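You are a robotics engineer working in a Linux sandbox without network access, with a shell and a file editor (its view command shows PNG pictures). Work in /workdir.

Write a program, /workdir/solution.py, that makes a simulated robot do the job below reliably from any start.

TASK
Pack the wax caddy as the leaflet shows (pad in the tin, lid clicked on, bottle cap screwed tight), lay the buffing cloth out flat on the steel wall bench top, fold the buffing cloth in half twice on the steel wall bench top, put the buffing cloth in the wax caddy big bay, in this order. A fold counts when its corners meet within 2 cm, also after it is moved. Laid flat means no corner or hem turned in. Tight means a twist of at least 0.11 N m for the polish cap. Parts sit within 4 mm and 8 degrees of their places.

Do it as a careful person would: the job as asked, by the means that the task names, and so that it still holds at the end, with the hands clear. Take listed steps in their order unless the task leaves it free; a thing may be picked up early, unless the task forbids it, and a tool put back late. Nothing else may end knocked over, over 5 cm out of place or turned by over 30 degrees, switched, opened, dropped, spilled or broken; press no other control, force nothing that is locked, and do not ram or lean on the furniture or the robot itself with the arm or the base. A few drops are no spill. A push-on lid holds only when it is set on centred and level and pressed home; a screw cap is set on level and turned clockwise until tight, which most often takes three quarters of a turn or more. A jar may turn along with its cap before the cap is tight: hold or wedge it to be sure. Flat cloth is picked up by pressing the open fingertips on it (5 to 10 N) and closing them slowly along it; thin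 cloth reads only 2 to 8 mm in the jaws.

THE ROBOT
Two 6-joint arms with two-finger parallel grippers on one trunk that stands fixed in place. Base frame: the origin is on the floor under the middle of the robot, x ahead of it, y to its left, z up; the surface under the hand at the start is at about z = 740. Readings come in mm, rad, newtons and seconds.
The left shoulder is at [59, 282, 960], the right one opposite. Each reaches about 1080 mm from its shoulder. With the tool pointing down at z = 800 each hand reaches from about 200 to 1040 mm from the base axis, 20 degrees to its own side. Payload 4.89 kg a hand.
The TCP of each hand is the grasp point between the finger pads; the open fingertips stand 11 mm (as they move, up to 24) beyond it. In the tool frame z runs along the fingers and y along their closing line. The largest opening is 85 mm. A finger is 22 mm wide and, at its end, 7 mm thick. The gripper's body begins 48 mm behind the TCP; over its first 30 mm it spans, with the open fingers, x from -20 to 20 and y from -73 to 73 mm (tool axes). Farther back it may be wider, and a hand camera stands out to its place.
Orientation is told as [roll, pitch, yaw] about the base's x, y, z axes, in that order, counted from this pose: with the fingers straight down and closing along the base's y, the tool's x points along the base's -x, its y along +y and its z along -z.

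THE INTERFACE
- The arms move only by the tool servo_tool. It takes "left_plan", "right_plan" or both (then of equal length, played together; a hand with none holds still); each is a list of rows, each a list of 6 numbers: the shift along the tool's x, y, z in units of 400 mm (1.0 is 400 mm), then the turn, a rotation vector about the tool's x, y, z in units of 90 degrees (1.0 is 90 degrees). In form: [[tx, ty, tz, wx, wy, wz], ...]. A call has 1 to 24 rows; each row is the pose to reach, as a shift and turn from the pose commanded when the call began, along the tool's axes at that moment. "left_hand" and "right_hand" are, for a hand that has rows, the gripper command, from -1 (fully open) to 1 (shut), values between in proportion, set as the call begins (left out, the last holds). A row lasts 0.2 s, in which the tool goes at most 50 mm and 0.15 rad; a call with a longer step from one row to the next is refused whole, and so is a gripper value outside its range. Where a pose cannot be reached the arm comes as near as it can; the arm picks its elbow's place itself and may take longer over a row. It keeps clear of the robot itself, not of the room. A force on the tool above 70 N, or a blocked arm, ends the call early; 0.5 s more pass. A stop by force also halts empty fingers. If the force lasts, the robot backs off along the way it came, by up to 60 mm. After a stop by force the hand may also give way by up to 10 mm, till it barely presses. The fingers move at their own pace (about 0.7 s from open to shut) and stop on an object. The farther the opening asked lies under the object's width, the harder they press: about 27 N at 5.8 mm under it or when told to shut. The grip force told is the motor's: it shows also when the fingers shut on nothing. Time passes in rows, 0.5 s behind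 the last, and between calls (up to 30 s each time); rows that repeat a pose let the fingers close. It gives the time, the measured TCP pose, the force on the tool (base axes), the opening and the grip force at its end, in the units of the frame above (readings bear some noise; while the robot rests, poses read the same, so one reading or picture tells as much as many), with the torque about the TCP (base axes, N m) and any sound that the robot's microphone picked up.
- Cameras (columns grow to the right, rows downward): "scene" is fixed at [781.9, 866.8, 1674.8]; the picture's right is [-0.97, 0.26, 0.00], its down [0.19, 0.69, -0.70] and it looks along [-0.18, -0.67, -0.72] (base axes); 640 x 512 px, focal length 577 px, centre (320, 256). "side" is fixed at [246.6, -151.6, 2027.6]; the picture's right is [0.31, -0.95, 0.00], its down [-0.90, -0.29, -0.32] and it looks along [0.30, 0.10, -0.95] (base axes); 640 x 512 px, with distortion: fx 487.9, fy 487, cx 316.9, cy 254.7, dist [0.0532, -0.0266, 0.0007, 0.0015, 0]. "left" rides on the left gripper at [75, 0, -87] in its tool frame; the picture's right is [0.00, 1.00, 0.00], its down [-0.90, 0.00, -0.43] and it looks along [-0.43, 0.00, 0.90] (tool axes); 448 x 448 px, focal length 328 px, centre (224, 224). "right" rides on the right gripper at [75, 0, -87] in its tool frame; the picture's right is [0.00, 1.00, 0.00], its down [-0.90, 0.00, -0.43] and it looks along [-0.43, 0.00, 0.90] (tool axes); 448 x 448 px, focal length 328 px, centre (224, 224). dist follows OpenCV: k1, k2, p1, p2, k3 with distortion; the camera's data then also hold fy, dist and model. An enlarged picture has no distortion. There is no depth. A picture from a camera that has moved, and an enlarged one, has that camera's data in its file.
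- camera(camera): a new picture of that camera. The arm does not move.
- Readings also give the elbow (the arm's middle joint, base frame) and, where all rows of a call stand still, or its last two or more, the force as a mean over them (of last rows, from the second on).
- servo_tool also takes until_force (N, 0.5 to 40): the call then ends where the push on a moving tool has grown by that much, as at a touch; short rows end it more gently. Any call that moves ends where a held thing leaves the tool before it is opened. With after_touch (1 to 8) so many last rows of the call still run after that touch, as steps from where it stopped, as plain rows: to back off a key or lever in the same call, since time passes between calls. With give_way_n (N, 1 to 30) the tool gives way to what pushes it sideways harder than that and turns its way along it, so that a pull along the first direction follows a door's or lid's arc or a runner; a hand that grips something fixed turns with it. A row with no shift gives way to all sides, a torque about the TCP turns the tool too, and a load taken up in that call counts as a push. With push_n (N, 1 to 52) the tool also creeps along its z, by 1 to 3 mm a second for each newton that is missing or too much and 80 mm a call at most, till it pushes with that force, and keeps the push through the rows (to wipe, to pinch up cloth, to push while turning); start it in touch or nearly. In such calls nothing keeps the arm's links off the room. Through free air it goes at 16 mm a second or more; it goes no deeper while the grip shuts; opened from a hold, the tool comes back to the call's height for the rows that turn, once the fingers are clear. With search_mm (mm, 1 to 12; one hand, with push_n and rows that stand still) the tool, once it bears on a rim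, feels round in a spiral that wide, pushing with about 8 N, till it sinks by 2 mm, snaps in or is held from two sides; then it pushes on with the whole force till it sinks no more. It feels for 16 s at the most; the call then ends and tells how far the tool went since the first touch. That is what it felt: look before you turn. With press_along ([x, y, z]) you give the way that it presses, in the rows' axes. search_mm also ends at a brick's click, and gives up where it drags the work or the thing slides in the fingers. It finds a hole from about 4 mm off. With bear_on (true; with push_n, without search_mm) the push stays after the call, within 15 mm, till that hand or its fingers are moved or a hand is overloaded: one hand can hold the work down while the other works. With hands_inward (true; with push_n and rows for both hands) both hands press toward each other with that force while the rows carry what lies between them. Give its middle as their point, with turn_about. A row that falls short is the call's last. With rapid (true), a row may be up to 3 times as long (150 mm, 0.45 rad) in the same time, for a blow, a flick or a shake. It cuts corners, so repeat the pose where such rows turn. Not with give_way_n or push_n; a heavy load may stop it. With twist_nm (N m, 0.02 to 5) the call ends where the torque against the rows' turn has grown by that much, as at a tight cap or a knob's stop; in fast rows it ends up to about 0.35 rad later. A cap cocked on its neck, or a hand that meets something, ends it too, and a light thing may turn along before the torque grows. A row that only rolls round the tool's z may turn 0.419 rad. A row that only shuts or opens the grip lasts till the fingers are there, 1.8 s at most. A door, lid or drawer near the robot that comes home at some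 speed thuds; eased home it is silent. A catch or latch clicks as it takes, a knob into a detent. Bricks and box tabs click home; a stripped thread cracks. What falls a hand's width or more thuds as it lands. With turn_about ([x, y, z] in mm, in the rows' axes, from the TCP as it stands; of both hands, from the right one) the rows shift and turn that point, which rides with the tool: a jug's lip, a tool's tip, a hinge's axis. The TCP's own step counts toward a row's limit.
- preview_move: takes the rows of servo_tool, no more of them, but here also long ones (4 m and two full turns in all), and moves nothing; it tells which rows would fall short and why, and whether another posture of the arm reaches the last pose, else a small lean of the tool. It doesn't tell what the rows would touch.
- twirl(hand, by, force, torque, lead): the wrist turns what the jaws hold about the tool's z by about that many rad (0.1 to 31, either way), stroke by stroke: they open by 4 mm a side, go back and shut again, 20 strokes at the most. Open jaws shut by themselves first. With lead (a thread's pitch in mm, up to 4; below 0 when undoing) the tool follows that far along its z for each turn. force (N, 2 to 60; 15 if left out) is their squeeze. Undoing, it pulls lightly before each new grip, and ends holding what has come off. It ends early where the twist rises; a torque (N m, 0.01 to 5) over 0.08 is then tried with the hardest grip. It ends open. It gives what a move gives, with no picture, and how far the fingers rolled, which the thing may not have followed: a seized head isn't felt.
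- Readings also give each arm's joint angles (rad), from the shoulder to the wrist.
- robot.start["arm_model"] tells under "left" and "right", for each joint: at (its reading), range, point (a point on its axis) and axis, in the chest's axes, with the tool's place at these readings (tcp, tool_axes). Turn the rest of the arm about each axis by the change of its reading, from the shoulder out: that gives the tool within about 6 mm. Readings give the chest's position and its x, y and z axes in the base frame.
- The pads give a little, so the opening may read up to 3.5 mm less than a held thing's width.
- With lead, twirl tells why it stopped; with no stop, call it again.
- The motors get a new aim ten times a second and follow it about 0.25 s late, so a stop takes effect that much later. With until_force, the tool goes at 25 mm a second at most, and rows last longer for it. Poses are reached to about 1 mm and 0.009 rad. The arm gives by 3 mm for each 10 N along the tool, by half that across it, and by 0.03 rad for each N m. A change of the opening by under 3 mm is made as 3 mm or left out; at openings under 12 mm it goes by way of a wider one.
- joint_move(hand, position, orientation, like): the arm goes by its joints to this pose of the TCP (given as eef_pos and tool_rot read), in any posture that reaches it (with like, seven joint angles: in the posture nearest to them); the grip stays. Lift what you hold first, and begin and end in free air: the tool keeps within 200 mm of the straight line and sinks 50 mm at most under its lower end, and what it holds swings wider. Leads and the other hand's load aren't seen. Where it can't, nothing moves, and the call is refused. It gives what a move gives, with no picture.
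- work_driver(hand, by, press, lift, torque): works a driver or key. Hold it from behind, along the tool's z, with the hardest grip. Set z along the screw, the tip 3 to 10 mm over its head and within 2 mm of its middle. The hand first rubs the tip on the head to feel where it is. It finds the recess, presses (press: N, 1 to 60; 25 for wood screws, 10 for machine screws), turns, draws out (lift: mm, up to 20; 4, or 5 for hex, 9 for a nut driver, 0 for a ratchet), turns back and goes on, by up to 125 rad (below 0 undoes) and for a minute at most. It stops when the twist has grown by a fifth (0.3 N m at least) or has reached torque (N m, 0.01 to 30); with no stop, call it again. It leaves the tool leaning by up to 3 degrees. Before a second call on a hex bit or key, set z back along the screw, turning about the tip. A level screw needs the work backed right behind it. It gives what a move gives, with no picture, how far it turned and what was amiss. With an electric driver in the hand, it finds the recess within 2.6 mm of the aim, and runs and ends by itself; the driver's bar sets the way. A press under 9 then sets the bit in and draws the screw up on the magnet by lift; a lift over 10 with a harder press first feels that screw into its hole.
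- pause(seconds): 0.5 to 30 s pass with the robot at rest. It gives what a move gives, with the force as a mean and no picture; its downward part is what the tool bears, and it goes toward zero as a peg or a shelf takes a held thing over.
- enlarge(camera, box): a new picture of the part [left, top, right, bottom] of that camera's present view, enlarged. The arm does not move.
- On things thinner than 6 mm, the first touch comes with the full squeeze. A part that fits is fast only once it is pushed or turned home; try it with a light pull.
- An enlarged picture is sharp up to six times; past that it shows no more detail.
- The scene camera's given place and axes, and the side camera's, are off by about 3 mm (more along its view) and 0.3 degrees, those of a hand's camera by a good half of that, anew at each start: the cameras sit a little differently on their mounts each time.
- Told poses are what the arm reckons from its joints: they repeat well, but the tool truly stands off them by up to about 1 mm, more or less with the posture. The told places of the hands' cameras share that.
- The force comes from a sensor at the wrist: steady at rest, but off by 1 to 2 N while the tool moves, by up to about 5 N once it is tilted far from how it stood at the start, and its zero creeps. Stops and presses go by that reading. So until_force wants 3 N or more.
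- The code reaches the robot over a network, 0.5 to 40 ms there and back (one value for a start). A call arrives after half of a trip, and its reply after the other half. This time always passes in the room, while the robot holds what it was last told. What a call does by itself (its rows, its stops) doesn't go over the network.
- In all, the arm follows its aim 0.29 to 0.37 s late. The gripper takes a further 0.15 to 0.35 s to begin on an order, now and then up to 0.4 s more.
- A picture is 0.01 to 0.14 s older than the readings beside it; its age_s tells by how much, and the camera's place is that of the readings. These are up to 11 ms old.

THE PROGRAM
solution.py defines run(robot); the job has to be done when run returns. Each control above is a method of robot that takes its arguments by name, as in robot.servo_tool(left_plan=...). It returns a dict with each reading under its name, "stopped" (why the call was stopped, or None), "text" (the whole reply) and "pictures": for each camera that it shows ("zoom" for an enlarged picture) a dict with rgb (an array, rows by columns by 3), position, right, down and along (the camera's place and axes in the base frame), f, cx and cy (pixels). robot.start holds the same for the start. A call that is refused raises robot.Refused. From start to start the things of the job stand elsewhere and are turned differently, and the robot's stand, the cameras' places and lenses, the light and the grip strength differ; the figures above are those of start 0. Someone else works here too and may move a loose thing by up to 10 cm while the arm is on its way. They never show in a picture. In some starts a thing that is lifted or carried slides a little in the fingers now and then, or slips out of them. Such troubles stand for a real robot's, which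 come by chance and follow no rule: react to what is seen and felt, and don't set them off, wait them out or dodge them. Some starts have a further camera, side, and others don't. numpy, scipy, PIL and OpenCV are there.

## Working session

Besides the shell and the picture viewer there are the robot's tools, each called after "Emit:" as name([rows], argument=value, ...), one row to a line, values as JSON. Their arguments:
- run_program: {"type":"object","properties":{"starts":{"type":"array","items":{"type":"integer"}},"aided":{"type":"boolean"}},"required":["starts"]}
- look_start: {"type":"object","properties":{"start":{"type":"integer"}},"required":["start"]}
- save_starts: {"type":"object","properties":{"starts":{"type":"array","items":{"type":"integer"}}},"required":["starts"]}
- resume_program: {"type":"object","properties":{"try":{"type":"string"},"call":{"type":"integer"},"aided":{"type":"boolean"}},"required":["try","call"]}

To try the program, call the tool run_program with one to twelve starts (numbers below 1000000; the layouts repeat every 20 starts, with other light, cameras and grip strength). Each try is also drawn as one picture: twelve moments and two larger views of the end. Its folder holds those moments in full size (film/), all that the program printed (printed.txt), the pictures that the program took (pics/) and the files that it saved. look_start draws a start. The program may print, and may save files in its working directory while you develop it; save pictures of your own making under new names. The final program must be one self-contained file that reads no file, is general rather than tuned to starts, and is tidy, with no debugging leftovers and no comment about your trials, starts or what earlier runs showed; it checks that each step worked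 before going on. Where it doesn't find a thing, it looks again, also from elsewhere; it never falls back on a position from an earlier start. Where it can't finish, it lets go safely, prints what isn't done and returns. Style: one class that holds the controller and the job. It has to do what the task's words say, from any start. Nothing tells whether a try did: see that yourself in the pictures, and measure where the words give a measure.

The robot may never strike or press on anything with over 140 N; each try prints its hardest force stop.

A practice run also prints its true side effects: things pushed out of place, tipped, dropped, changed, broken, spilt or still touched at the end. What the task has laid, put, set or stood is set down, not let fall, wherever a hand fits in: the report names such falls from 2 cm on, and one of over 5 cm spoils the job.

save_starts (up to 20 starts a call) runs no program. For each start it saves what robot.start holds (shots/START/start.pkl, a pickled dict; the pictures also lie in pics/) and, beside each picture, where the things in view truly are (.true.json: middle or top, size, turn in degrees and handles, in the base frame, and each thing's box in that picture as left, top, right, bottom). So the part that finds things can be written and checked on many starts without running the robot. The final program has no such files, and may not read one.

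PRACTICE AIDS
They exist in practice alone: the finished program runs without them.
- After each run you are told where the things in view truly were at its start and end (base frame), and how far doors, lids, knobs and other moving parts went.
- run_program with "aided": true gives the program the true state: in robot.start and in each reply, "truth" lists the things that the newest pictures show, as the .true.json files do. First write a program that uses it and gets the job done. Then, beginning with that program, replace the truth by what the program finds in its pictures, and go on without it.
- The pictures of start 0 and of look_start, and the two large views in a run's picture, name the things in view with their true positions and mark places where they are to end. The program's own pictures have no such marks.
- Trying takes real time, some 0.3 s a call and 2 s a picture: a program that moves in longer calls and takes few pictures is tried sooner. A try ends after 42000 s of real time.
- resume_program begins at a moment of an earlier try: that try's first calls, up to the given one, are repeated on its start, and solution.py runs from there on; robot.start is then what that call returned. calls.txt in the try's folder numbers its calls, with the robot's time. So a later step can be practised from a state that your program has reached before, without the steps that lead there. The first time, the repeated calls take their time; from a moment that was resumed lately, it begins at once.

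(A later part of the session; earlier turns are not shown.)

```bash
cd /workdir && cat src/20_camera.py src/30_scene.py src/dev.py exps/full.py exps/head.py mk.sh
```

```text
    # ------------------------------------------------------------------- cameras

    def picture(self, hand, around=None, half=None):
        """A hand camera's whole view, the open fingers blanked; or half (mm) each side of a point, enlarged."""
        if around is None:
            pic = self.note(self.robot.camera(camera=hand))["pictures"][hand]
            image = pic["rgb"].astype(np.float32)
            image[262:, :125] = image[262:, 325:] = image[425:] = np.nan
            return {**pic, "image": image}
        pose = self.pose(hand)
        axes = self.axes(pose)
        lens = {"position": pose[:3] + axes @ LENS, "right": axes[:, 1], "down": axes @ [-0.902, 0, -0.431],
                "along": axes @ [-0.431, 0, 0.902], "f": 328, "cx": 224, "cy": 224}
        size = np.clip(half * 328 / ((np.asarray(around) - lens["position"]) @ lens["along"]), 38, 223)
        middle = np.clip(self.project(lens, around), size, 448 - size)
        box = [int(round(edge)) for edge in (*(middle - size), *(middle + size))]
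        pic = self.note(self.robot.enlarge(camera=hand, box=box))["pictures"]["zoom"]
        return {**pic, "image": pic["rgb"].astype(np.float32)}

    def eye(self, xy, height, offset=(0, 0), yaw=0.0):
        """The pose in which the camera, so high over the bench and so far aside, sees xy clear of the fingers."""
        pose = np.array([0, 0, 0, -np.arctan2(offset[1], height), 0.235 + np.arctan2(offset[0], height), yaw])
        pose[:3] = [*(xy + self.turned(offset, yaw)), TABLE + height] - self.axes(pose) @ LENS
        return pose

    def overhead(self, xy, z, yaw):
        """The upright pose in which the camera stands over a point of the level z."""
        return self.at(xy + self.turned([LENS[0] - 10, 0], yaw), z + 190 + LENS[2], yaw)

    @staticmethod
    def project(pic, points):
        """Pixel coordinates (column, row) of points of the base frame."""
        ray = np.asarray(points, float) - pic["position"]
        depth = np.maximum(ray @ pic["along"], 1e-3)
        return np.stack([pic["cx"] + pic["f"] * (ray @ pic["right"]) / depth,
                         pic["cy"] + pic["f"] * (ray @ pic["down"]) / depth], -1) - 0.5

    @staticmethod
    def grid(low, high, pitch):
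        return np.moveaxis(np.mgrid[low[0]:high[0]:pitch, low[1]:high[1]:pitch], 0, -1)

    def sample(self, pic, points, z):
        """The colours at these points of the level z; NaN where the picture does not show them."""
        pixels = self.project(pic, np.concatenate([points, np.full((*points.shape[:-1], 1), z)], -1))
        return cv2.remap(pic["image"], pixels.astype(np.float32), None, cv2.INTER_LINEAR, borderValue=[np.nan] * 3)

    @staticmethod
    def tint(colours, name):
        """How clearly colours are of this kind: 0.5 is the border, 0 and 1 are sure."""
        red, green, blue = np.moveaxis(colours, -1, 0)
        top = np.maximum(np.maximum(red, green), blue) + 10
        excess = {
            "yellow": lambda: np.minimum(np.minimum(red, green) - blue - 0.18 * top, green - 0.7 * red) / top,
            "orange": lambda: np.minimum(red - blue - 0.45 * top, 0.75 * red - green) / top,
            "green": lambda: (green - np.maximum(red, blue)) / top - 0.08,
            "blue": lambda: np.minimum(blue - red - 0.2 * top, green - red) / top,
            "purple": lambda: (np.minimum(red, blue) - green) * 3 / (red + green + blue + 30) - 0.17,
            "bluish": lambda: (blue - red) / top + 0.02,
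            "dark": lambda: np.minimum((150 - top) / 400, np.minimum(red - green, red - blue) / top + 0.15),
            "white": lambda: np.minimum((top - 125) / 400, np.minimum(red, blue) / top - 0.54),
        }[name]()
        return np.clip(0.5 + 5 * excess, 0, 1)

    @staticmethod
    def mean_seen(layers, fewest=1):
        """The mean over the views that show a point; 0 where too few of them do."""
        seen = np.isfinite(layers).sum(0)
        return np.nansum(layers, 0) / np.maximum(seen, 1) * (seen >= fewest)

    @staticmethod
    def outline(mask):
        """The border of the largest patch of a mask, as array indices."""
        borders = cv2.findContours(mask.astype(np.uint8), cv2.RETR_EXTERNAL, cv2.CHAIN_APPROX_NONE)[0]
        return max(borders, key=cv2.contourArea)[:, 0, ::-1] if borders else np.zeros((0, 2), int)

    # ------------------------------------------------- finding the parts and the caddy

    @staticmethod
    def roundness(colours, radius):
        """For each point of a plan, how much of the circle round it (radius in cells) is an edge."""
        shade = cv2.GaussianBlur(np.log(colours + 25), (0, 0), 0.8)
        along_x, along_y = np.gradient(shade, axis=(0, 1))
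        strength = (along_x ** 2 + along_y ** 2).sum(-1) + 0.004
        fields = [(along_x ** 2 - along_y ** 2).sum(-1) / strength, 2 * (along_x * along_y).sum(-1) / strength]
        x, y = np.mgrid[-int(radius + 4):int(radius + 4) + 1, -int(radius + 4):int(radius + 4) + 1]
        ring = np.exp(-(np.hypot(x, y) - radius) ** 2 / 2)
        kernels = [ring * wave(2 * np.arctan2(y, x)) / ring.sum() for wave in (np.cos, np.sin)]
        return sum(cv2.filter2D(np.nan_to_num(field), -1, kernel) for field, kernel in zip(fields, kernels))

    def likeness(self, pic, name, points, z, pitch):
        """For each point, how well the circle of this thing, seen at height z, fits there."""
        radius, colour = CIRCLES[name][:2]
        colours = self.sample(pic, points, z)
        size = 2 * int(0.55 * radius / pitch) + 1
        inside = cv2.blur(np.nan_to_num(self.tint(colours, colour)), (size, size))
        hidden = cv2.blur(np.isnan(colours[..., 0]).astype(np.float32), (2 * size, 2 * size)) > 0.12
        return np.where(hidden, np.nan, self.roundness(colours, radius / pitch) * inside)

    def find_part(self, views, name, low, high):
        """Where several views agree that the part stands, or None."""
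        points = self.grid(low, high, 1.8)
        z = TABLE + PARTS[name].height - CIRCLES[name][2]
        score = self.mean_seen([self.likeness(pic, name, points, z, 1.8) for pic in views], 2)
        for other, xy in self.loose.items():
            if other != name:
                score[np.linalg.norm(points - xy, axis=-1) < PARTS[other].width / 2 + 12] = 0
        back = self.turned(self.unit(self.leaflet[1] - self.leaflet[0]), -QUARTER)
        score[((points - self.leaflet[0]) @ back > 0) & (points[..., 1] < self.leaflet[1, 1] + 20)] = 0
        self.last = score, points  # dev
        return points.reshape(-1, 2)[score.argmax()] if score.max() > (0.28 if name == "bottle" else 0.4) else None

    def find_caddy(self, views):
        points = self.grid((300, -750), (1050, 50), 2.0)
        blue = self.mean_seen([self.tint(self.sample(pic, points, 770), "blue") for pic in views])
        border = points[tuple(self.outline(cv2.blur(blue, (3, 3)) > 0.6).T)]
        if len(border) < 300:
            return False
        middle, sides, angle = cv2.minAreaRect(border.astype(np.float32))
        self.last = sides  # dev
        angle = self.wrap(np.radians(angle) + QUARTER * (sides[0] < sides[1]), np.pi)
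        if np.abs(np.sort(sides) - (222, 300)).max() > 14:
            return False
        self.caddy = {name: middle + self.turned(place, angle) for name, place in CADDY.items()}
        return True

    def find_leaflet(self, views):
        """The lower edge of the leaflet: a line 420 mm long on the bench, brighter behind than before."""
        best = 0.3
        for angle in np.radians(np.arange(-16, 17, 2)):
            points = self.turned(self.grid((-230, -600), (230, 600), 3.0), angle) + (800, 0)
            steps = []
            for pic in views:
                colours = self.sample(pic, points, TABLE + 1)
                behind, before = np.roll(colours, -2, 0), np.roll(colours, 2, 0)
                rise = np.log((behind[..., 0] + 25) / (before[..., 0] + 25))
                steps.append(np.tanh(8 * rise) * self.tint(behind, "white"))
            score = cv2.blur(self.mean_seen(steps, 2), (140, 2))[4:-4, 70:-70]
            if score.max() > best:
                best, middle = score.max(), points[4:-4, 70:-70].reshape(-1, 2)[score.argmax()]
                self.leaflet = middle + self.turned([[0, -210], [0, 210]], angle)
        self.last = best  # dev
        return best > 0.3

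    def find_heap(self, views):
        points = self.grid((200, -600), (1050, 700), 2.0)
        purple = self.mean_seen([self.tint(self.sample(pic, points, TABLE + 10), "purple") for pic in views])
        border = points[tuple(self.outline(purple > 0.4).T)]
        if len(border) > 100:
            self.cloth = border
        return len(border) > 100

    def fit_circle(self, pic, name, xy, z):
        """The middle and radius of the thing's circle near xy in a close picture, or None."""
        radius = CIRCLES[name][0]
        points = self.grid(xy - radius - 22, xy + radius + 22, 0.7)
        score = np.nan_to_num(self.likeness(pic, name, points, z, 0.7))
        score[np.linalg.norm(points - xy, axis=-1) > 16] = 0
        self.last = score.max()  # dev
        if score.max() < 0.15:
            return None
        circle = np.array([*points.reshape(-1, 2)[score.argmax()], radius])
        rays = np.stack([wave(np.linspace(0, 2 * np.pi, 120, endpoint=False)) for wave in (np.cos, np.sin)], -1)
        for band in (1.8, 1.0):
            radii = circle[2] + np.arange(-band - 0.6, band + 0.6, 0.1)
            shade = np.log(self.sample(pic, circle[:2] + rays[:, None] * radii[:, None], z) + 25)
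            slope = np.linalg.norm(ndimage.gaussian_filter(shade, (0.7, 1.5, 0), (0, 1, 0)), axis=-1)[:, 6:-6]
            seen = np.isfinite(slope).all(1)
            edge = circle[:2] + rays[seen] * radii[6:-6][slope[seen].argmax(1), None]
            circle = least_squares(lambda c: np.linalg.norm(edge - c[:2], axis=1) - c[2], circle,
                                   loss="cauchy", f_scale=0.2).x
        return circle

    def centre(self, hand, name, xy, top):
        """Measures where a round thing under the hand's camera is; None if it is not there."""
        self.note(self.robot.pause(seconds=0.5))
        z = top - CIRCLES[name][2]
        circle = self.fit_circle(self.picture(hand, [*xy, z], 52), name, xy, z)
        self.log("centre", name, xy, circle, round(float(self.last), 2), self.true_at(name))  # dev
        if circle is None:
            return None
        return circle[:2] - self.turned(self.lens_error[hand], self.pose(hand)[5])

    def calibrate(self):
        """Finds how the right camera sits: its error changes sign when the hand turns half round."""
        seen = []
        for yaw in (QUARTER, -QUARTER):
            self.travel("right", self.overhead(self.caddy["middle well"], 760, yaw))
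            seen.append(self.centre("right", "middle well", self.caddy["middle well"], 760))
        if any(xy is None for xy in seen) or np.linalg.norm(seen[0] - seen[1]) > 12:
            return False
        self.lens_error["right"] += self.turned((seen[0] - seen[1]) / 2, -QUARTER)
        self.shift_caddy((seen[0] + seen[1]) / 2 - self.caddy["middle well"])
        return True

    def shift_caddy(self, shift):
        self.caddy = {name: xy + shift for name, xy in self.caddy.items()}

    def survey(self, names):
        """Looks over the whole bench with both hand cameras for the fixed things and these parts."""
        for height in (520, 470, 580):
            self.fly({hand: self.detour(hand, self.at(PARKED[hand], 1100, 0.0), 900) for hand in HANDS},
                     dict.fromkeys(HANDS, 85))
            views = []
            for x, y in ((420, 480), (680, 480), (680, 320), (420, 320), (420, 140), (680, 140)):
                self.fly({"left": [self.eye((x, y), height, (-40, 0))],
                          "right": [self.eye((x, y - 530), height, (-40, 0))]})
                views += [self.picture(hand) for hand in HANDS]
            if self.find_caddy(views) and self.find_leaflet(views) and self.find_heap(views):
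                break
        else:
            raise Unfinished("the caddy, the leaflet or the cloth was not found")
        for name in names:
            self.update_part(views, name, (230, -560), (920, 640))
        self.log("survey", self.caddy["bay"], self.leaflet.ravel(), self.loose)  # dev

    def update_part(self, views, name, low, high):
        xy = self.find_part(views, name, low, high)
        self.loose.pop(name, None)
        if xy is not None:
            self.loose[name] = xy

    def look_again(self, hand, name):
        """Looks from three sides for a part that is not where it was thought to be."""
        self.say("look again " + name, [hand])  # dev
        xy = self.loose[name]
        views = []
        for offset in ((-170, 0), (-70, -110), (-70, 110)):
            self.travel(hand, self.eye(xy, 440, offset), 85)
            views.append(self.picture(hand))
        self.update_part(views, name, xy - 200, xy + 200)
        self.log("found", self.loose.get(name), self.T.get(TRUE[name]))  # dev


import time, json
TRUE={'tin':'paste wax tin','pad':'applicator pad','lid':'wax tin lid','bottle':'polish bottle','cap':'polish cap','brush':'detail brush'}
class Dev(WaxKitJob):
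    def __init__(s, robot):
        super().__init__(robot); s.T0=time.time(); s.f=open('log.txt','a'); s.T={}; s.n=0; s.tag='x'; s.note(robot.start)
        if 'left_eef_pos' not in s.state: s.note(robot.pause(seconds=.5))
    def note(s,r):
        for t in r.get('truth') or []: s.T[t['name']]=t
        return super().note(r)
    def log(s,*a):
        np.set_printoptions(precision=1,suppress=True,linewidth=250)
        print('[%4.0f %5.1f]'%(time.time()-s.T0,s.state['t']),*a,file=s.f,flush=True)
    def truth(s,name):
        for t in s.state.get('truth') or []:
            if t['name']==TRUE.get(name,name): return t
    def say(s,tag,hands=HANDS):
        st=s.state
        s.log(tag,*[f"| {h[0]} {st[h+'_eef_pos']} F{st[h+'_contact_force']} o{st[h+'_opening']} g{st[h+'_grip_force']}" for h in hands],(st['stopped'] or '')[:70],[l for l in st['text'].split('\n') if 'heard' in l] or '')
    def picture(s,hand,around=None,half=None):
        import inspect
        pic=super().picture(hand,around,half); s.n+=1
        fr=inspect.stack()[1]; 
        for fr in inspect.stack()[1:]:
            if not fr.function.startswith('<'): break
        name='p%03d_%s_%s'%(s.n,fr.function,str(fr.frame.f_locals.get('name','')).replace(' ',''))
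        d={k:(v.tolist() if isinstance(v,np.ndarray) else v) for k,v in pic.items() if k not in('rgb','image')}
        d.update(truth=s.state.get('truth'),cloth=s.truth('buffing cloth'),known=s.T,hand=hand,pose=s.pose(hand).tolist(),opening=s.opening(hand),t=s.state['t'],around=None if around is None else [float(v) for v in around])
        cv2.imwrite(name+'.png',pic['rgb'][:,:,::-1]); json.dump(d,open(name+'.json','w')); return pic
    def true_at(s,name):
        t=s.truth(name.replace('filled ','')); return t and (t['centre'],t['tilt'])
    def in_hand(s,hand,name): return ''
    def own(s):
        c=s.T.get('buffing cloth'); return None if c is None else np.array(c['own_corners'])
    def viewed(s,corners):
        c=s.T.get('buffing cloth')
        if c is None: s.log('VIEW %.3f'%s.share(),sorted(round(float(k.doubt),1) for k in corners)[:5]); return
        O=s.own(); f=lambda k:(lambda d:'%.1f%s'%(k.doubt,'T%d'%d.argmin() if d.min()<9 else ''))(np.linalg.norm(O[:,:2]-k.xy,axis=1))
        s.log('VIEW p%d %.3f'%(s.n-4,s.share()),c['lies_open'],c['top_z'],' '.join(f(k) for k in sorted(corners,key=lambda k:k.doubt)[:5]),O.astype(int).tolist())
    def gauged(s,middles,sizes):
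        O=s.own()
        if O is None: s.log('GAUGE',np.mean(sizes,0)); return
        s.log('GAUGE p%d'%(s.n-1),'size',np.mean(sizes,0),'spread %.0f'%np.linalg.norm(O-O[:,None],axis=2).max(),O.astype(int).tolist(),'mid',np.mean(middles,0).round(1).tolist(),'diff',np.mean(middles[0]-middles[1],0))
    ROUNDS=14; REFOLDS=2
    def peek(s,name):
        s.picture('left',s.pose('left')[:3]+[0,14,-20],48); s.say(name); O=s.own()
        if O is not None and s.truth('buffing cloth'): s.log('  ',name,O.astype(int).tolist(),s.T['buffing cloth']['top_z'])
    def sweep(s):
        s.survey([]); by=s.caddy['bay'][1]+335
        for i,n in enumerate(['bottle','brush','tin','lid','pad','cap']):
            if n in s.packed or TRUE[n] not in s.T: continue
            t=s.T[TRUE[n]]; p=t['centre']; d=t['size'][0]; z=max(747,740+t['size'][2]-25)+s.tip(d); h='left' if p[1]>60 else 'right'
            if p[1]<by-215 and p[0]>s.caddy['bay'][0]-110: continue
            s.park(OTHER[h]); s.travel(h,s.at(p,880,0),d+22); s.move(h,s.at(p,z,0)); s.stand({h:0})
            q=[420+30*i,by+700] if h=='left' else [330,by-680]
            s.fly({h:[s.at(p,900,0),s.at(q,900,0)]}); s.stand({h:85})
        s.loose={}; s.log('swept')
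def run(robot):
    import traceback
    s=Dev(robot)
    try:
        try: s.pack_caddy(); s.log('PACKED')
        except Exception as e:
            s.log('FAILED PACK',repr(e),traceback.format_exc()[-600:]); s.stand({h:85 for h in HANDS}); s.follow({h:[s.raised(h,900)] for h in HANDS}); s.sweep()
        s.stow_cloth(s.fold_cloth()); s.log('DONE')
    except Exception as e: s.log('FAILED',repr(e),traceback.format_exc()[-600:])
    for h in HANDS: s.park(h)
def variant():
    L=open('/workdir/variants.txt').read().strip().split('\n'); open('/workdir/variants.txt','w').write('\n'.join(L[1:])+'\n'); return eval('dict(%s)'%L[0]),L[0]
def run(robot):
    s=Dev(robot); V,txt=variant(); s.log('VAR',txt); g=V.get
    def peek(name,p,half=170):
        c=dict(position=np.array(CAM['position']),right=np.array(CAM['right']),down=np.array(CAM['down']),along=np.array(CAM['along']),f=CAM['f'],cx=CAM['cx'],cy=CAM['cy'])
        m=s.project(c,p); r=half*c['f']/np.linalg.norm(c['position']-p)
        pic=s.note(robot.enlarge(camera='scene',box=[int(v) for v in (*(m-r),*(m+r))]))['pictures']['zoom']; s.n+=1; cv2.imwrite('p%03d_%s.png'%(s.n,name),pic['rgb'][:,:,::-1]); report(name)
    def report(name):
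        O=s.own(); s.log('  ',name,'spread %.0f'%np.linalg.norm(O-O[:,None],axis=2).max(),O.astype(int).tolist(),s.T['buffing cloth']['top_z'])
    def top(name,hand,xy):
        s.fly({hand:[s.raised(hand,900),s.eye(xy,330,(-120,0))]},{hand:85}); s.picture(hand,[*xy,742],125); report(name)
    CAM=s.note(robot.camera(camera='scene'))['pictures']['scene']
    STATE={60:((690,-378),[[835,-223],[850,196]],[[562.0, 90.0], [413.5, 11.9], [561.9, -59.5], [712.5, 14.0]]),
           57:((588,-379),[[742,-184],[786,234]],[[501.5, 89.5], [353.5, 14.8], [502.6, -57.0], [653.7, 13.0]]),
           9:((641,-430),[[786,-260],[786,160]],[[481,50.],[330,-24],[481,-99],[632,-24]])}
    import os; bay,s.leaflet,mids=(np.array(v,float) for v in STATE[int(os.getcwd().split('start')[-1].split('_')[0])]); s.caddy={'bay':bay}
    s.work=np.array([min(760, s.leaflet[:, 0].min() - 45) - 195, max(bay[1] + 380, 10)])
    def jaw(name,half=60,dz=-30): s.picture('left',s.pose('left')[:3]+[0,14,dz],half); s.say(name); report(name)
    both=lambda v:dict.fromkeys(HANDS,v)
#!/bin/bash
cd /workdir
if [ -n "$1" ]; then cat src/[0-8]*.py src/dev.py $1 > solution.py; else cat src/[0-9]*.py | grep -v '# dev$' > solution.py; fi
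python3 -m py_compile solution.py && date
```

```bash
cd /workdir; cat src/40_pack.py; cat exps/body_heel.py
```

```text
    # ------------------------------------------------------------ handling parts

    def obstacles(self, skip=None):
        """Upright cylinders (x, y, radius, top) round what stands on the bench."""
        found = [[*xy, PARTS[name].width / 2, TABLE + PARTS[name].height]
                 for name, xy in self.loose.items() if name != skip]
        found += [[*self.caddy[part.well], part.width / 2, part.seat + part.height]
                  for part in map(PARTS.get, self.packed)]
        found += [[*xy, 8, TABLE + 35] for xy in self.cloth[::8] if skip != "cloth"]
        found += [[*(self.caddy["bay"] + (x, y)), 8, 770]
                  for x in range(-105, 186, 29) for y in range(-105, 106, 21) if abs(x) > 104 or abs(y) > 104]
        back = self.turned(self.unit(self.leaflet[1] - self.leaflet[0]), -QUARTER)
        found += [[*(foot + back * depth), 8, TABLE + 20 + depth * 2.75]
                  for foot in np.linspace(*self.leaflet, 30) for depth in range(0, 100, 12)]
        return np.array(found)

    def gaps(self, pose, opening, obstacles, load=None):
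        """The level and the upright gaps between the parts of an upright hand and the obstacles."""
        hand = [[0, 0, 42, 48], [-80, 0, 28, 62], [42, 0, 22, 62], [0, 0, 65, 150]]
        for side in (-1, 1):
            hand += [[0, side * (opening / 2 + 2), 11, -24], [0, side * (opening / 2 + 13), 14, 12],
                     [0, side * (40 + opening / 6), 20, 35]]
        if load:
            hand.append([0, 0, PARTS[load].width / 2, -self.grip_height(load, 0)])
        hand = np.array(hand, float)
        apart = np.linalg.norm(pose[:2] + self.turned(hand[:, None, :2], pose[5]) - obstacles[:, :2], axis=2)
        return apart - hand[:, 2:3] - obstacles[:, 2], pose[2] + hand[:, 3:] - obstacles[:, 3]

    def free_pose(self, hand, pose_at, opening, skip, wish):
        """Of the poses that pose_at gives for each yaw, one that is clear, in reach and near the wished yaw."""
        obstacles = self.obstacles(skip)

        def merit(pose):
            return (min(25, np.maximum(*self.gaps(pose, opening, obstacles)).min()) - 3 * abs(pose[5] - wish)
                    - max(0, self.stretch(hand, pose) - REACH - 30)
                    - 100 * max(0, abs(pose[5] - self.heading(hand, pose)) - 2.6))
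        return max((pose_at(yaw) for yaw in np.radians(np.arange(-135, 136, 15))), key=merit)

    def holds(self, hand, name):
        return abs(self.opening(hand) - PARTS[name].width + 2) < 4.5

    def grip_height(self, name, foot):
        return foot + PARTS[name].bite + self.tip(PARTS[name].width)

    def pick(self, hand, name):
        """Takes a part from where it was last seen; False if it is not there or not held."""
        part = PARTS[name]
        top, opening = TABLE + part.height, part.width + 16
        wish = -QUARTER if hand == "right" else self.heading(hand, self.loose[name])
        view = self.free_pose(hand, lambda yaw: self.overhead(self.loose[name], top, yaw), opening, name, wish)
        self.travel(hand, view, opening)
        xy = self.centre(hand, name, self.loose[name], top)
        if xy is None:
            return False
        self.loose[name] = xy
        height = self.grip_height(name, TABLE)
        grasp = self.free_pose(hand, lambda yaw: self.at(xy, height, yaw), opening, name, view[5])
        self.move(hand, self.at(xy, view[2], grasp[5]), self.at(xy, top + 15 + self.tip(opening), grasp[5]), hold=1)
        z = top - CIRCLES[name][2]
        if self.fit_circle(self.picture(hand, [*xy, z], 52), name, xy, z) is None:
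            return False
        self.move(hand, grasp, step=5, until_force=5)
        if self.pose(hand)[2] > grasp[2] + 5:
            return False
        self.stand({hand: 0})
        self.say("gripped " + name + self.in_hand(hand, name), [hand])  # dev
        if self.holds(hand, name):
            self.move(hand, self.raised(hand, grasp[2] + 14), step=10)
        else:
            self.stand({hand: opening})
        return self.holds(hand, name)

    def carry(self, hand, name, goal):
        """Brings the held part to the goal, no higher than what is in the way asks; False if it is lost."""
        corners = [self.pose(hand), *self.detour(hand, goal, 0)]
        path = np.array([row for start, end in zip(corners, corners[1:])
                         for row in [start, *self.between({hand: start}, {hand: end}, 30, 0.3)[hand][:-1]]] + [goal])
        obstacles = self.obstacles(name)
        needed = []
        for pose in path:
            level, upright = self.gaps(self.at(pose, 0, pose[5]), PARTS[name].width, obstacles, name)
            needed.append(np.max(18 - upright[level < 18], initial=self.grip_height(name, TABLE + 14)))
        needed[-1] = max(needed[-1], goal[2])
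        rows = np.arange(len(path))
        path[:, 2] = (np.array(needed) - 20 * np.maximum(0, np.abs(rows - rows[:, None]) - 1)).max(1)
        reply = self.move(hand, *path, goal, step=40, turn=0.32, hold=1, rapid=True)
        self.say("carried %s top %d" % (name, path[:, 2].max()), [hand])  # dev
        self.loose[name] = self.pose(hand)[:2]
        return self.holds(hand, name) and not reply["stopped"]

    def lower(self, hand, pose):
        """Sinks gently toward the pose till the held part bears; tells how far above the pose that is."""
        self.move(hand, pose - [0, 0, 3, 0, 0, 0], step=2.5, until_force=4)
        self.say("lowered gap %.1f" % (self.pose(hand)[2] - pose[2]), [hand])  # dev
        return self.pose(hand)[2] - pose[2]

    def let_go(self, hand, name, margin=6):
        """Takes the load off the held part, opens a little and rises."""
        load = self.force(hand)[2]
        if load > 6:
            self.move(hand, self.pose(hand) + [0, 0, 0.3 * (load - 3), 0, 0, 0])
        self.stand({hand: PARTS[name].width + margin})
        self.move(hand, self.pose(hand) + [0, 0, PARTS[name].height - PARTS[name].bite + 12, 0, 0, 0], step=15)

    def free_spot(self, name):
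        """A clear place on the bench that both hands reach."""
        obstacles = self.obstacles(name)

        def merit(xy):
            gap = (np.linalg.norm(obstacles[:, :2] - xy, axis=1) - obstacles[:, 2]).min()
            return (min(gap, 115) - 0.05 * np.linalg.norm(xy - self.loose[name]) - max(0, 340 - xy[0])
                    - sum(max(0, self.stretch(hand, xy) - REACH + 110) for hand in HANDS))
        return max(self.caddy["bay"] + self.grid((-270, 215), (60, 520), 15).reshape(-1, 2), key=merit)

    def set_down(self, hand, name):
        """Stands the held part on a clear place of the bench."""
        spot = self.free_spot(name)
        rest = self.free_pose(hand, lambda yaw: self.at(spot, self.grip_height(name, TABLE), yaw),
                              PARTS[name].width + 10, name, self.pose(hand)[5])
        if self.carry(hand, name, rest + [0, 0, 16, 0, 0, 0]):
            self.lower(hand, rest)
            self.let_go(hand, name, 10)
        elif self.holds(hand, name):
            raise Unfinished(f"the hand was stopped while it carried the {name}")
        else:
            self.look_again(hand, name)

    def uncover(self, xy):
        """Draws the cloth a little away from a point."""
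        middle = self.cloth.mean(0)
        away = self.unit(middle - xy)
        yaw = self.wrap(self.bearing(away), np.pi)
        self.park("right")
        if self.pinch({"left": (middle + 15 * away, yaw)}):
            self.move("left", self.raised("left", 785), self.at(middle + 80 * away, 785, yaw), step=15)
            self.stand({"left": 45})
        self.move("left", self.raised("left", 880))

    def fetch(self, name):
        """Ends with the part in the right hand; the left one brings it nearer if need be."""
        pulls = 0
        for _ in range(10):
            if name not in self.loose:
                self.survey([name])
            xy = self.loose.get(name, self.cloth.mean(0) - 100)
            covered = np.linalg.norm(self.cloth - xy, axis=1).min() < PARTS[name].width / 2 + 2
            if pulls < 2 and (covered or name not in self.loose):
                self.log("uncover", name, xy)  # dev
                self.uncover(xy)
                self.loose.pop(name, None)
                pulls += 1
            if name not in self.loose:
                continue
            hand = "right" if self.stretch("right", xy) < REACH else "left"
            self.park(OTHER[hand])
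            if not self.pick(hand, name):
                self.look_again(hand, name)
            elif hand == "left":
                self.set_down(hand, name)
            else:
                return
        raise Unfinished(f"the {name} could not be found or picked up")

    # ------------------------------------------------------------------- packing

    def sag(self, name):
        """How far the held part has slid down in the fingers, felt on the floor of the bay."""
        floor = self.at(self.caddy["bay"], self.grip_height(name, 744), self.pose("right")[5])
        if not self.carry("right", name, floor + [0, 0, 18, 0, 0, 0]):
            return 0.0
        sag = self.lower("right", floor)
        self.move("right", self.pose("right") + [0, 0, 25, 0, 0, 0], step=15)
        return max(0.0, sag)

    def insert(self, name):
        """Puts the part that the right hand holds into its seat and keeps hold of it."""
        part = PARTS[name]
        below = {"pad": "tin", "lid": "filled tin", "cap": "bottle"}.get(name, part.well)
        depth = part.mouth - part.seat
        sag, seated = (self.sag(name), 3) if name in ("lid", "cap") else (0, max(9, depth - 3.5))
        for _ in range(2):
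            if not (self.holds("right", name)
                    and self.carry("right", name, self.overhead(self.caddy[part.well], part.mouth, -QUARTER))):
                return False
            xy = self.centre("right", below, self.caddy[part.well], part.mouth)
            if xy is None:
                return False
            self.shift_caddy(xy - self.caddy[part.well])
            seat = self.at(xy, self.grip_height(name, part.seat) + sag, part.yaw)
            view = self.pose("right")
            self.move("right", self.at(view, view[2], part.yaw), self.at(xy, view[2], part.yaw),
                      seat + [0, 0, depth + 14, 0, 0, 0], step=30, turn=0.3, hold=1, rapid=True)
            gap = self.lower("right", seat)
            if gap < seated or not self.holds("right", name):
                return self.holds("right", name)
            self.play({"right": [self.pose("right")] * 2}, push_n=10, search_mm=4)
            self.say("searched gap %.1f" % (self.pose("right")[2] - seat[2]), ["right"])  # dev
            if self.pose("right")[2] - seat[2] < np.clip(gap - depth + 5, 3, seated):
                return self.holds("right", name)
            if name == "cap":
                self.move("right", self.pose("right") + [0, 0, 1, 0, 0, 0.2])
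            self.move("right", self.raised("right", seat[2] + depth + 20), step=8)
        return False

    def sits(self, name):
        """Tells whether the part is seen in its place."""
        part = PARTS[name]
        top = part.seat + part.height
        self.fly({"right": [self.raised("right", 880), self.at(self.caddy[part.well] - (0, 65), 880, self.pose("right")[5]),
                            self.overhead(self.caddy[part.well], top, -QUARTER)]})
        xy = self.centre("right", name, self.caddy[part.well], top)
        return xy is not None and np.linalg.norm(xy - self.caddy[part.well]) < 7

    def pack(self, name):
        for _ in range(4):
            self.fetch(name)
            if not self.insert(name):
                if self.holds("right", name):
                    self.set_down("right", name)
                    self.survey([name])
                else:
                    self.look_again("right", name)
                continue
            if name == "cap":
                self.screw(self.pose("right")[5] - self.heading("right", self.pose("right")) + 2.6, 7)
            self.let_go("right", name)
            if self.sits(name):
                self.packed.append(name)
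                del self.loose[name]
                return
            self.look_again("right", name)
        raise Unfinished(f"the {name} would not go into its place")

    def touch_top(self, name, top, yaw):
        """Rests the shut fingertips of the right hand on the top of a packed part."""
        xy, view = self.caddy[PARTS[name].well], self.pose("right")
        self.fly({"right": [self.at(view, max(view[2], top + 45), yaw), self.at(xy, top + 45, yaw)]}, {"right": 0})
        self.move("right", self.at(xy, top + 33, yaw))
        self.move("right", self.at(xy, top + 20, yaw), step=2.5, until_force=4)

    def press_lid(self):
        """Presses the lid till it clicks; a lid that takes the hardest push and lies low is home too."""
        self.touch_top("lid", 800, PARTS["lid"].yaw)
        for push in (30, 48):
            clicked = "heard: snap" in self.stand({"right": 0}, rows=6, push_n=push)["text"]
            self.say("pressed lid", ["right"])  # dev
            if clicked:
                break
        low = self.pose("right")[2] < 824
        self.move("right", self.raised("right", 860), step=10)
        if not (clicked or low):
            raise Unfinished("the lid did not click on")

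    def screw(self, by, push):
        """Turns the pressing right hand clockwise, easing off what pushes it sideways; gives the twist."""
        ease = np.clip(0.15 * self.force("right")[:2], -1.5, 1.5)
        self.move("right", self.pose("right") + [*ease, 0, 0, 0, -by], push_n=push)
        self.log("screwed %.2f" % self.pose("right")[5], self.state["right_wrist_torque"][2], self.force("right"))  # dev
        return self.state["right_wrist_torque"][2]

    def tighten_cap(self):
        """Turns the started cap with the fingertips, whose push keeps the bottle from turning along."""
        for _ in range(3):
            self.touch_top("cap", 841, self.heading("right", self.caddy["middle well"]) + 2.7)
            self.stand({"right": 0}, rows=3, push_n=48)
            twists = [0.0]
            while len(twists) < 14 and sum(twists[-2:]) < 0.36:
                twists.append(self.screw(0.41, 48))
            self.move("right", self.raised("right", 890), step=10)
            if sum(twists[-2:]) >= 0.36:
                return
        raise Unfinished("the cap did not come tight")

    def pack_caddy(self):
        self.survey(PARTS)
        if not self.calibrate():
            self.survey([])
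            self.calibrate()
        for name in PARTS:
            self.pack(name)
            if name == "lid":
                self.press_lid()
            if name == "cap":
                self.tighten_cap()
    report('start')
    left,right=mids[0],mids[2]; along=s.unit(left-right); turn=s.wrap(s.bearing(along)-QUARTER); yaws=(-QUARTER,QUARTER)
    ends=left-g('il',16)*along,right+g('ir',8)*along; spots={h:(xy,turn+y) for h,xy,y in zip(HANDS,ends,yaws)}; W=np.linalg.norm(ends[0]-ends[1])+1
    s.pinch(spots); s.follow({h:[s.pose(h)+[0,0,g('up',28),0,0,0]] for h in HANDS},step=12)
    s.stand({'left':50}); s.move('left',s.at(spots['left'][0],TABLE+g('h',10)+s.tip(0),spots['left'][1]),step=12); s.stand({'left':0}); jaw('regripped')
    deeper=s.pose('right')[2]-s.pose('left')[2]; hang=130.5; L=g('lean',.8); fw=np.array([-1.,0]); last=s.work+56*fw
    at=lambda back,z,lean=0:(last-back*fw,TABLE+z,0.,yaws,fw,lean)
    def pose(xy,z,swing,lean):
        R=Rotation.from_euler('y',-lean)*Rotation.from_euler('x',-swing)*Rotation.from_euler('z',QUARTER)
        return np.array([*([*xy,TABLE+z]+R.apply([0,0,s.tip(0)])),*R.as_euler('xyz')])
    if g('m')=='S':
        last=last+g('more',70)*fw; B=hang+110+g('more',70)
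        s.abreast([(np.mean(ends,0),TABLE+hang+25,turn,yaws),at(B,hang+25)],W,deeper,step=25); peek('hung',np.array([*(last-B*fw),810]),120)
        low=deeper*np.cos(L); sk=g('sk',8)
        s.abreast([at(B-25,hang-sk),at(B-110,hang-sk-8,.2*L)],W,deeper,step=20); peek('skim',np.array([*(last-(B-80)*fw),810]),120)
        s.abreast([at(hang-20,.45*hang+low/2,.7*L)],W,deeper,step=20); peek('half',np.array([*(last-(hang+30)*fw),790]),120)
        s.abreast([at(25,25+low,L),at(0,10+low,L)],W,deeper,step=25); jaw('laid')
        s.stand(both(24)); off=(deeper+22)*np.array([-np.sin(L),0,np.cos(L),0,0,0])
        s.follow({h:[s.pose(h)+off+[0,0,up,0,0,0] for up in (0,60)] for h in HANDS},step=20); s.park('right'); top('FOLD2','left',last+[55,0])
        return
    x0=s.work[0]+170; H=g('H',195); SW=g('sw',.78)
    s.abreast([(np.mean(ends,0),TABLE+hang+25,turn,yaws),(np.array([x0,s.work[1]+63]),TABLE+H+30,0.,yaws)],W,deeper,step=25); peek('hung',np.array([x0,s.work[1]+60,880]),140)
    s.stand({'left':30}); y=s.work[1]
    s.follow({'left':[s.pose('left')+[0,90,30,0,0,0],s.pose('left')+[-60,300,60,0,0,0]],'right':[pose([x0,y],H+30,.15,0),pose([x0,y],H+30,SW,0)]},step=45)
    s.park('left'); s.say('heel'); peek('heel',np.array([x0,y,870]),140)
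    sk=g('sk',15); L=g('lean',.6)
    s.move('right',pose([x0-25,y],H-sk,SW,0),pose([x0-125,y],H-sk-12,SW,.2*L),step=20); peek('skim',np.array([x0-90,y,840]),140)
    s.move('right',pose([x0-235,y],.45*H,SW,.7*L),step=20); peek('half',np.array([x0-150,y,790]),140)
    s.move('right',pose([x0-310,y],30,.7*SW,L),pose([x0-335,y],14,.5*SW,L),step=25); peek('laid',np.array([x0-230,y,760]),140)
    s.stand({'right':24}); p=s.pose('right'); back=np.array([*(-25*s.axes(p)[:,2]),0,0,0]); s.move('right',p+back,p+back+[0,0,60,0,0,0],step=20); s.park('right'); top('FOLD2','left',np.array([x0-240,y]))
```

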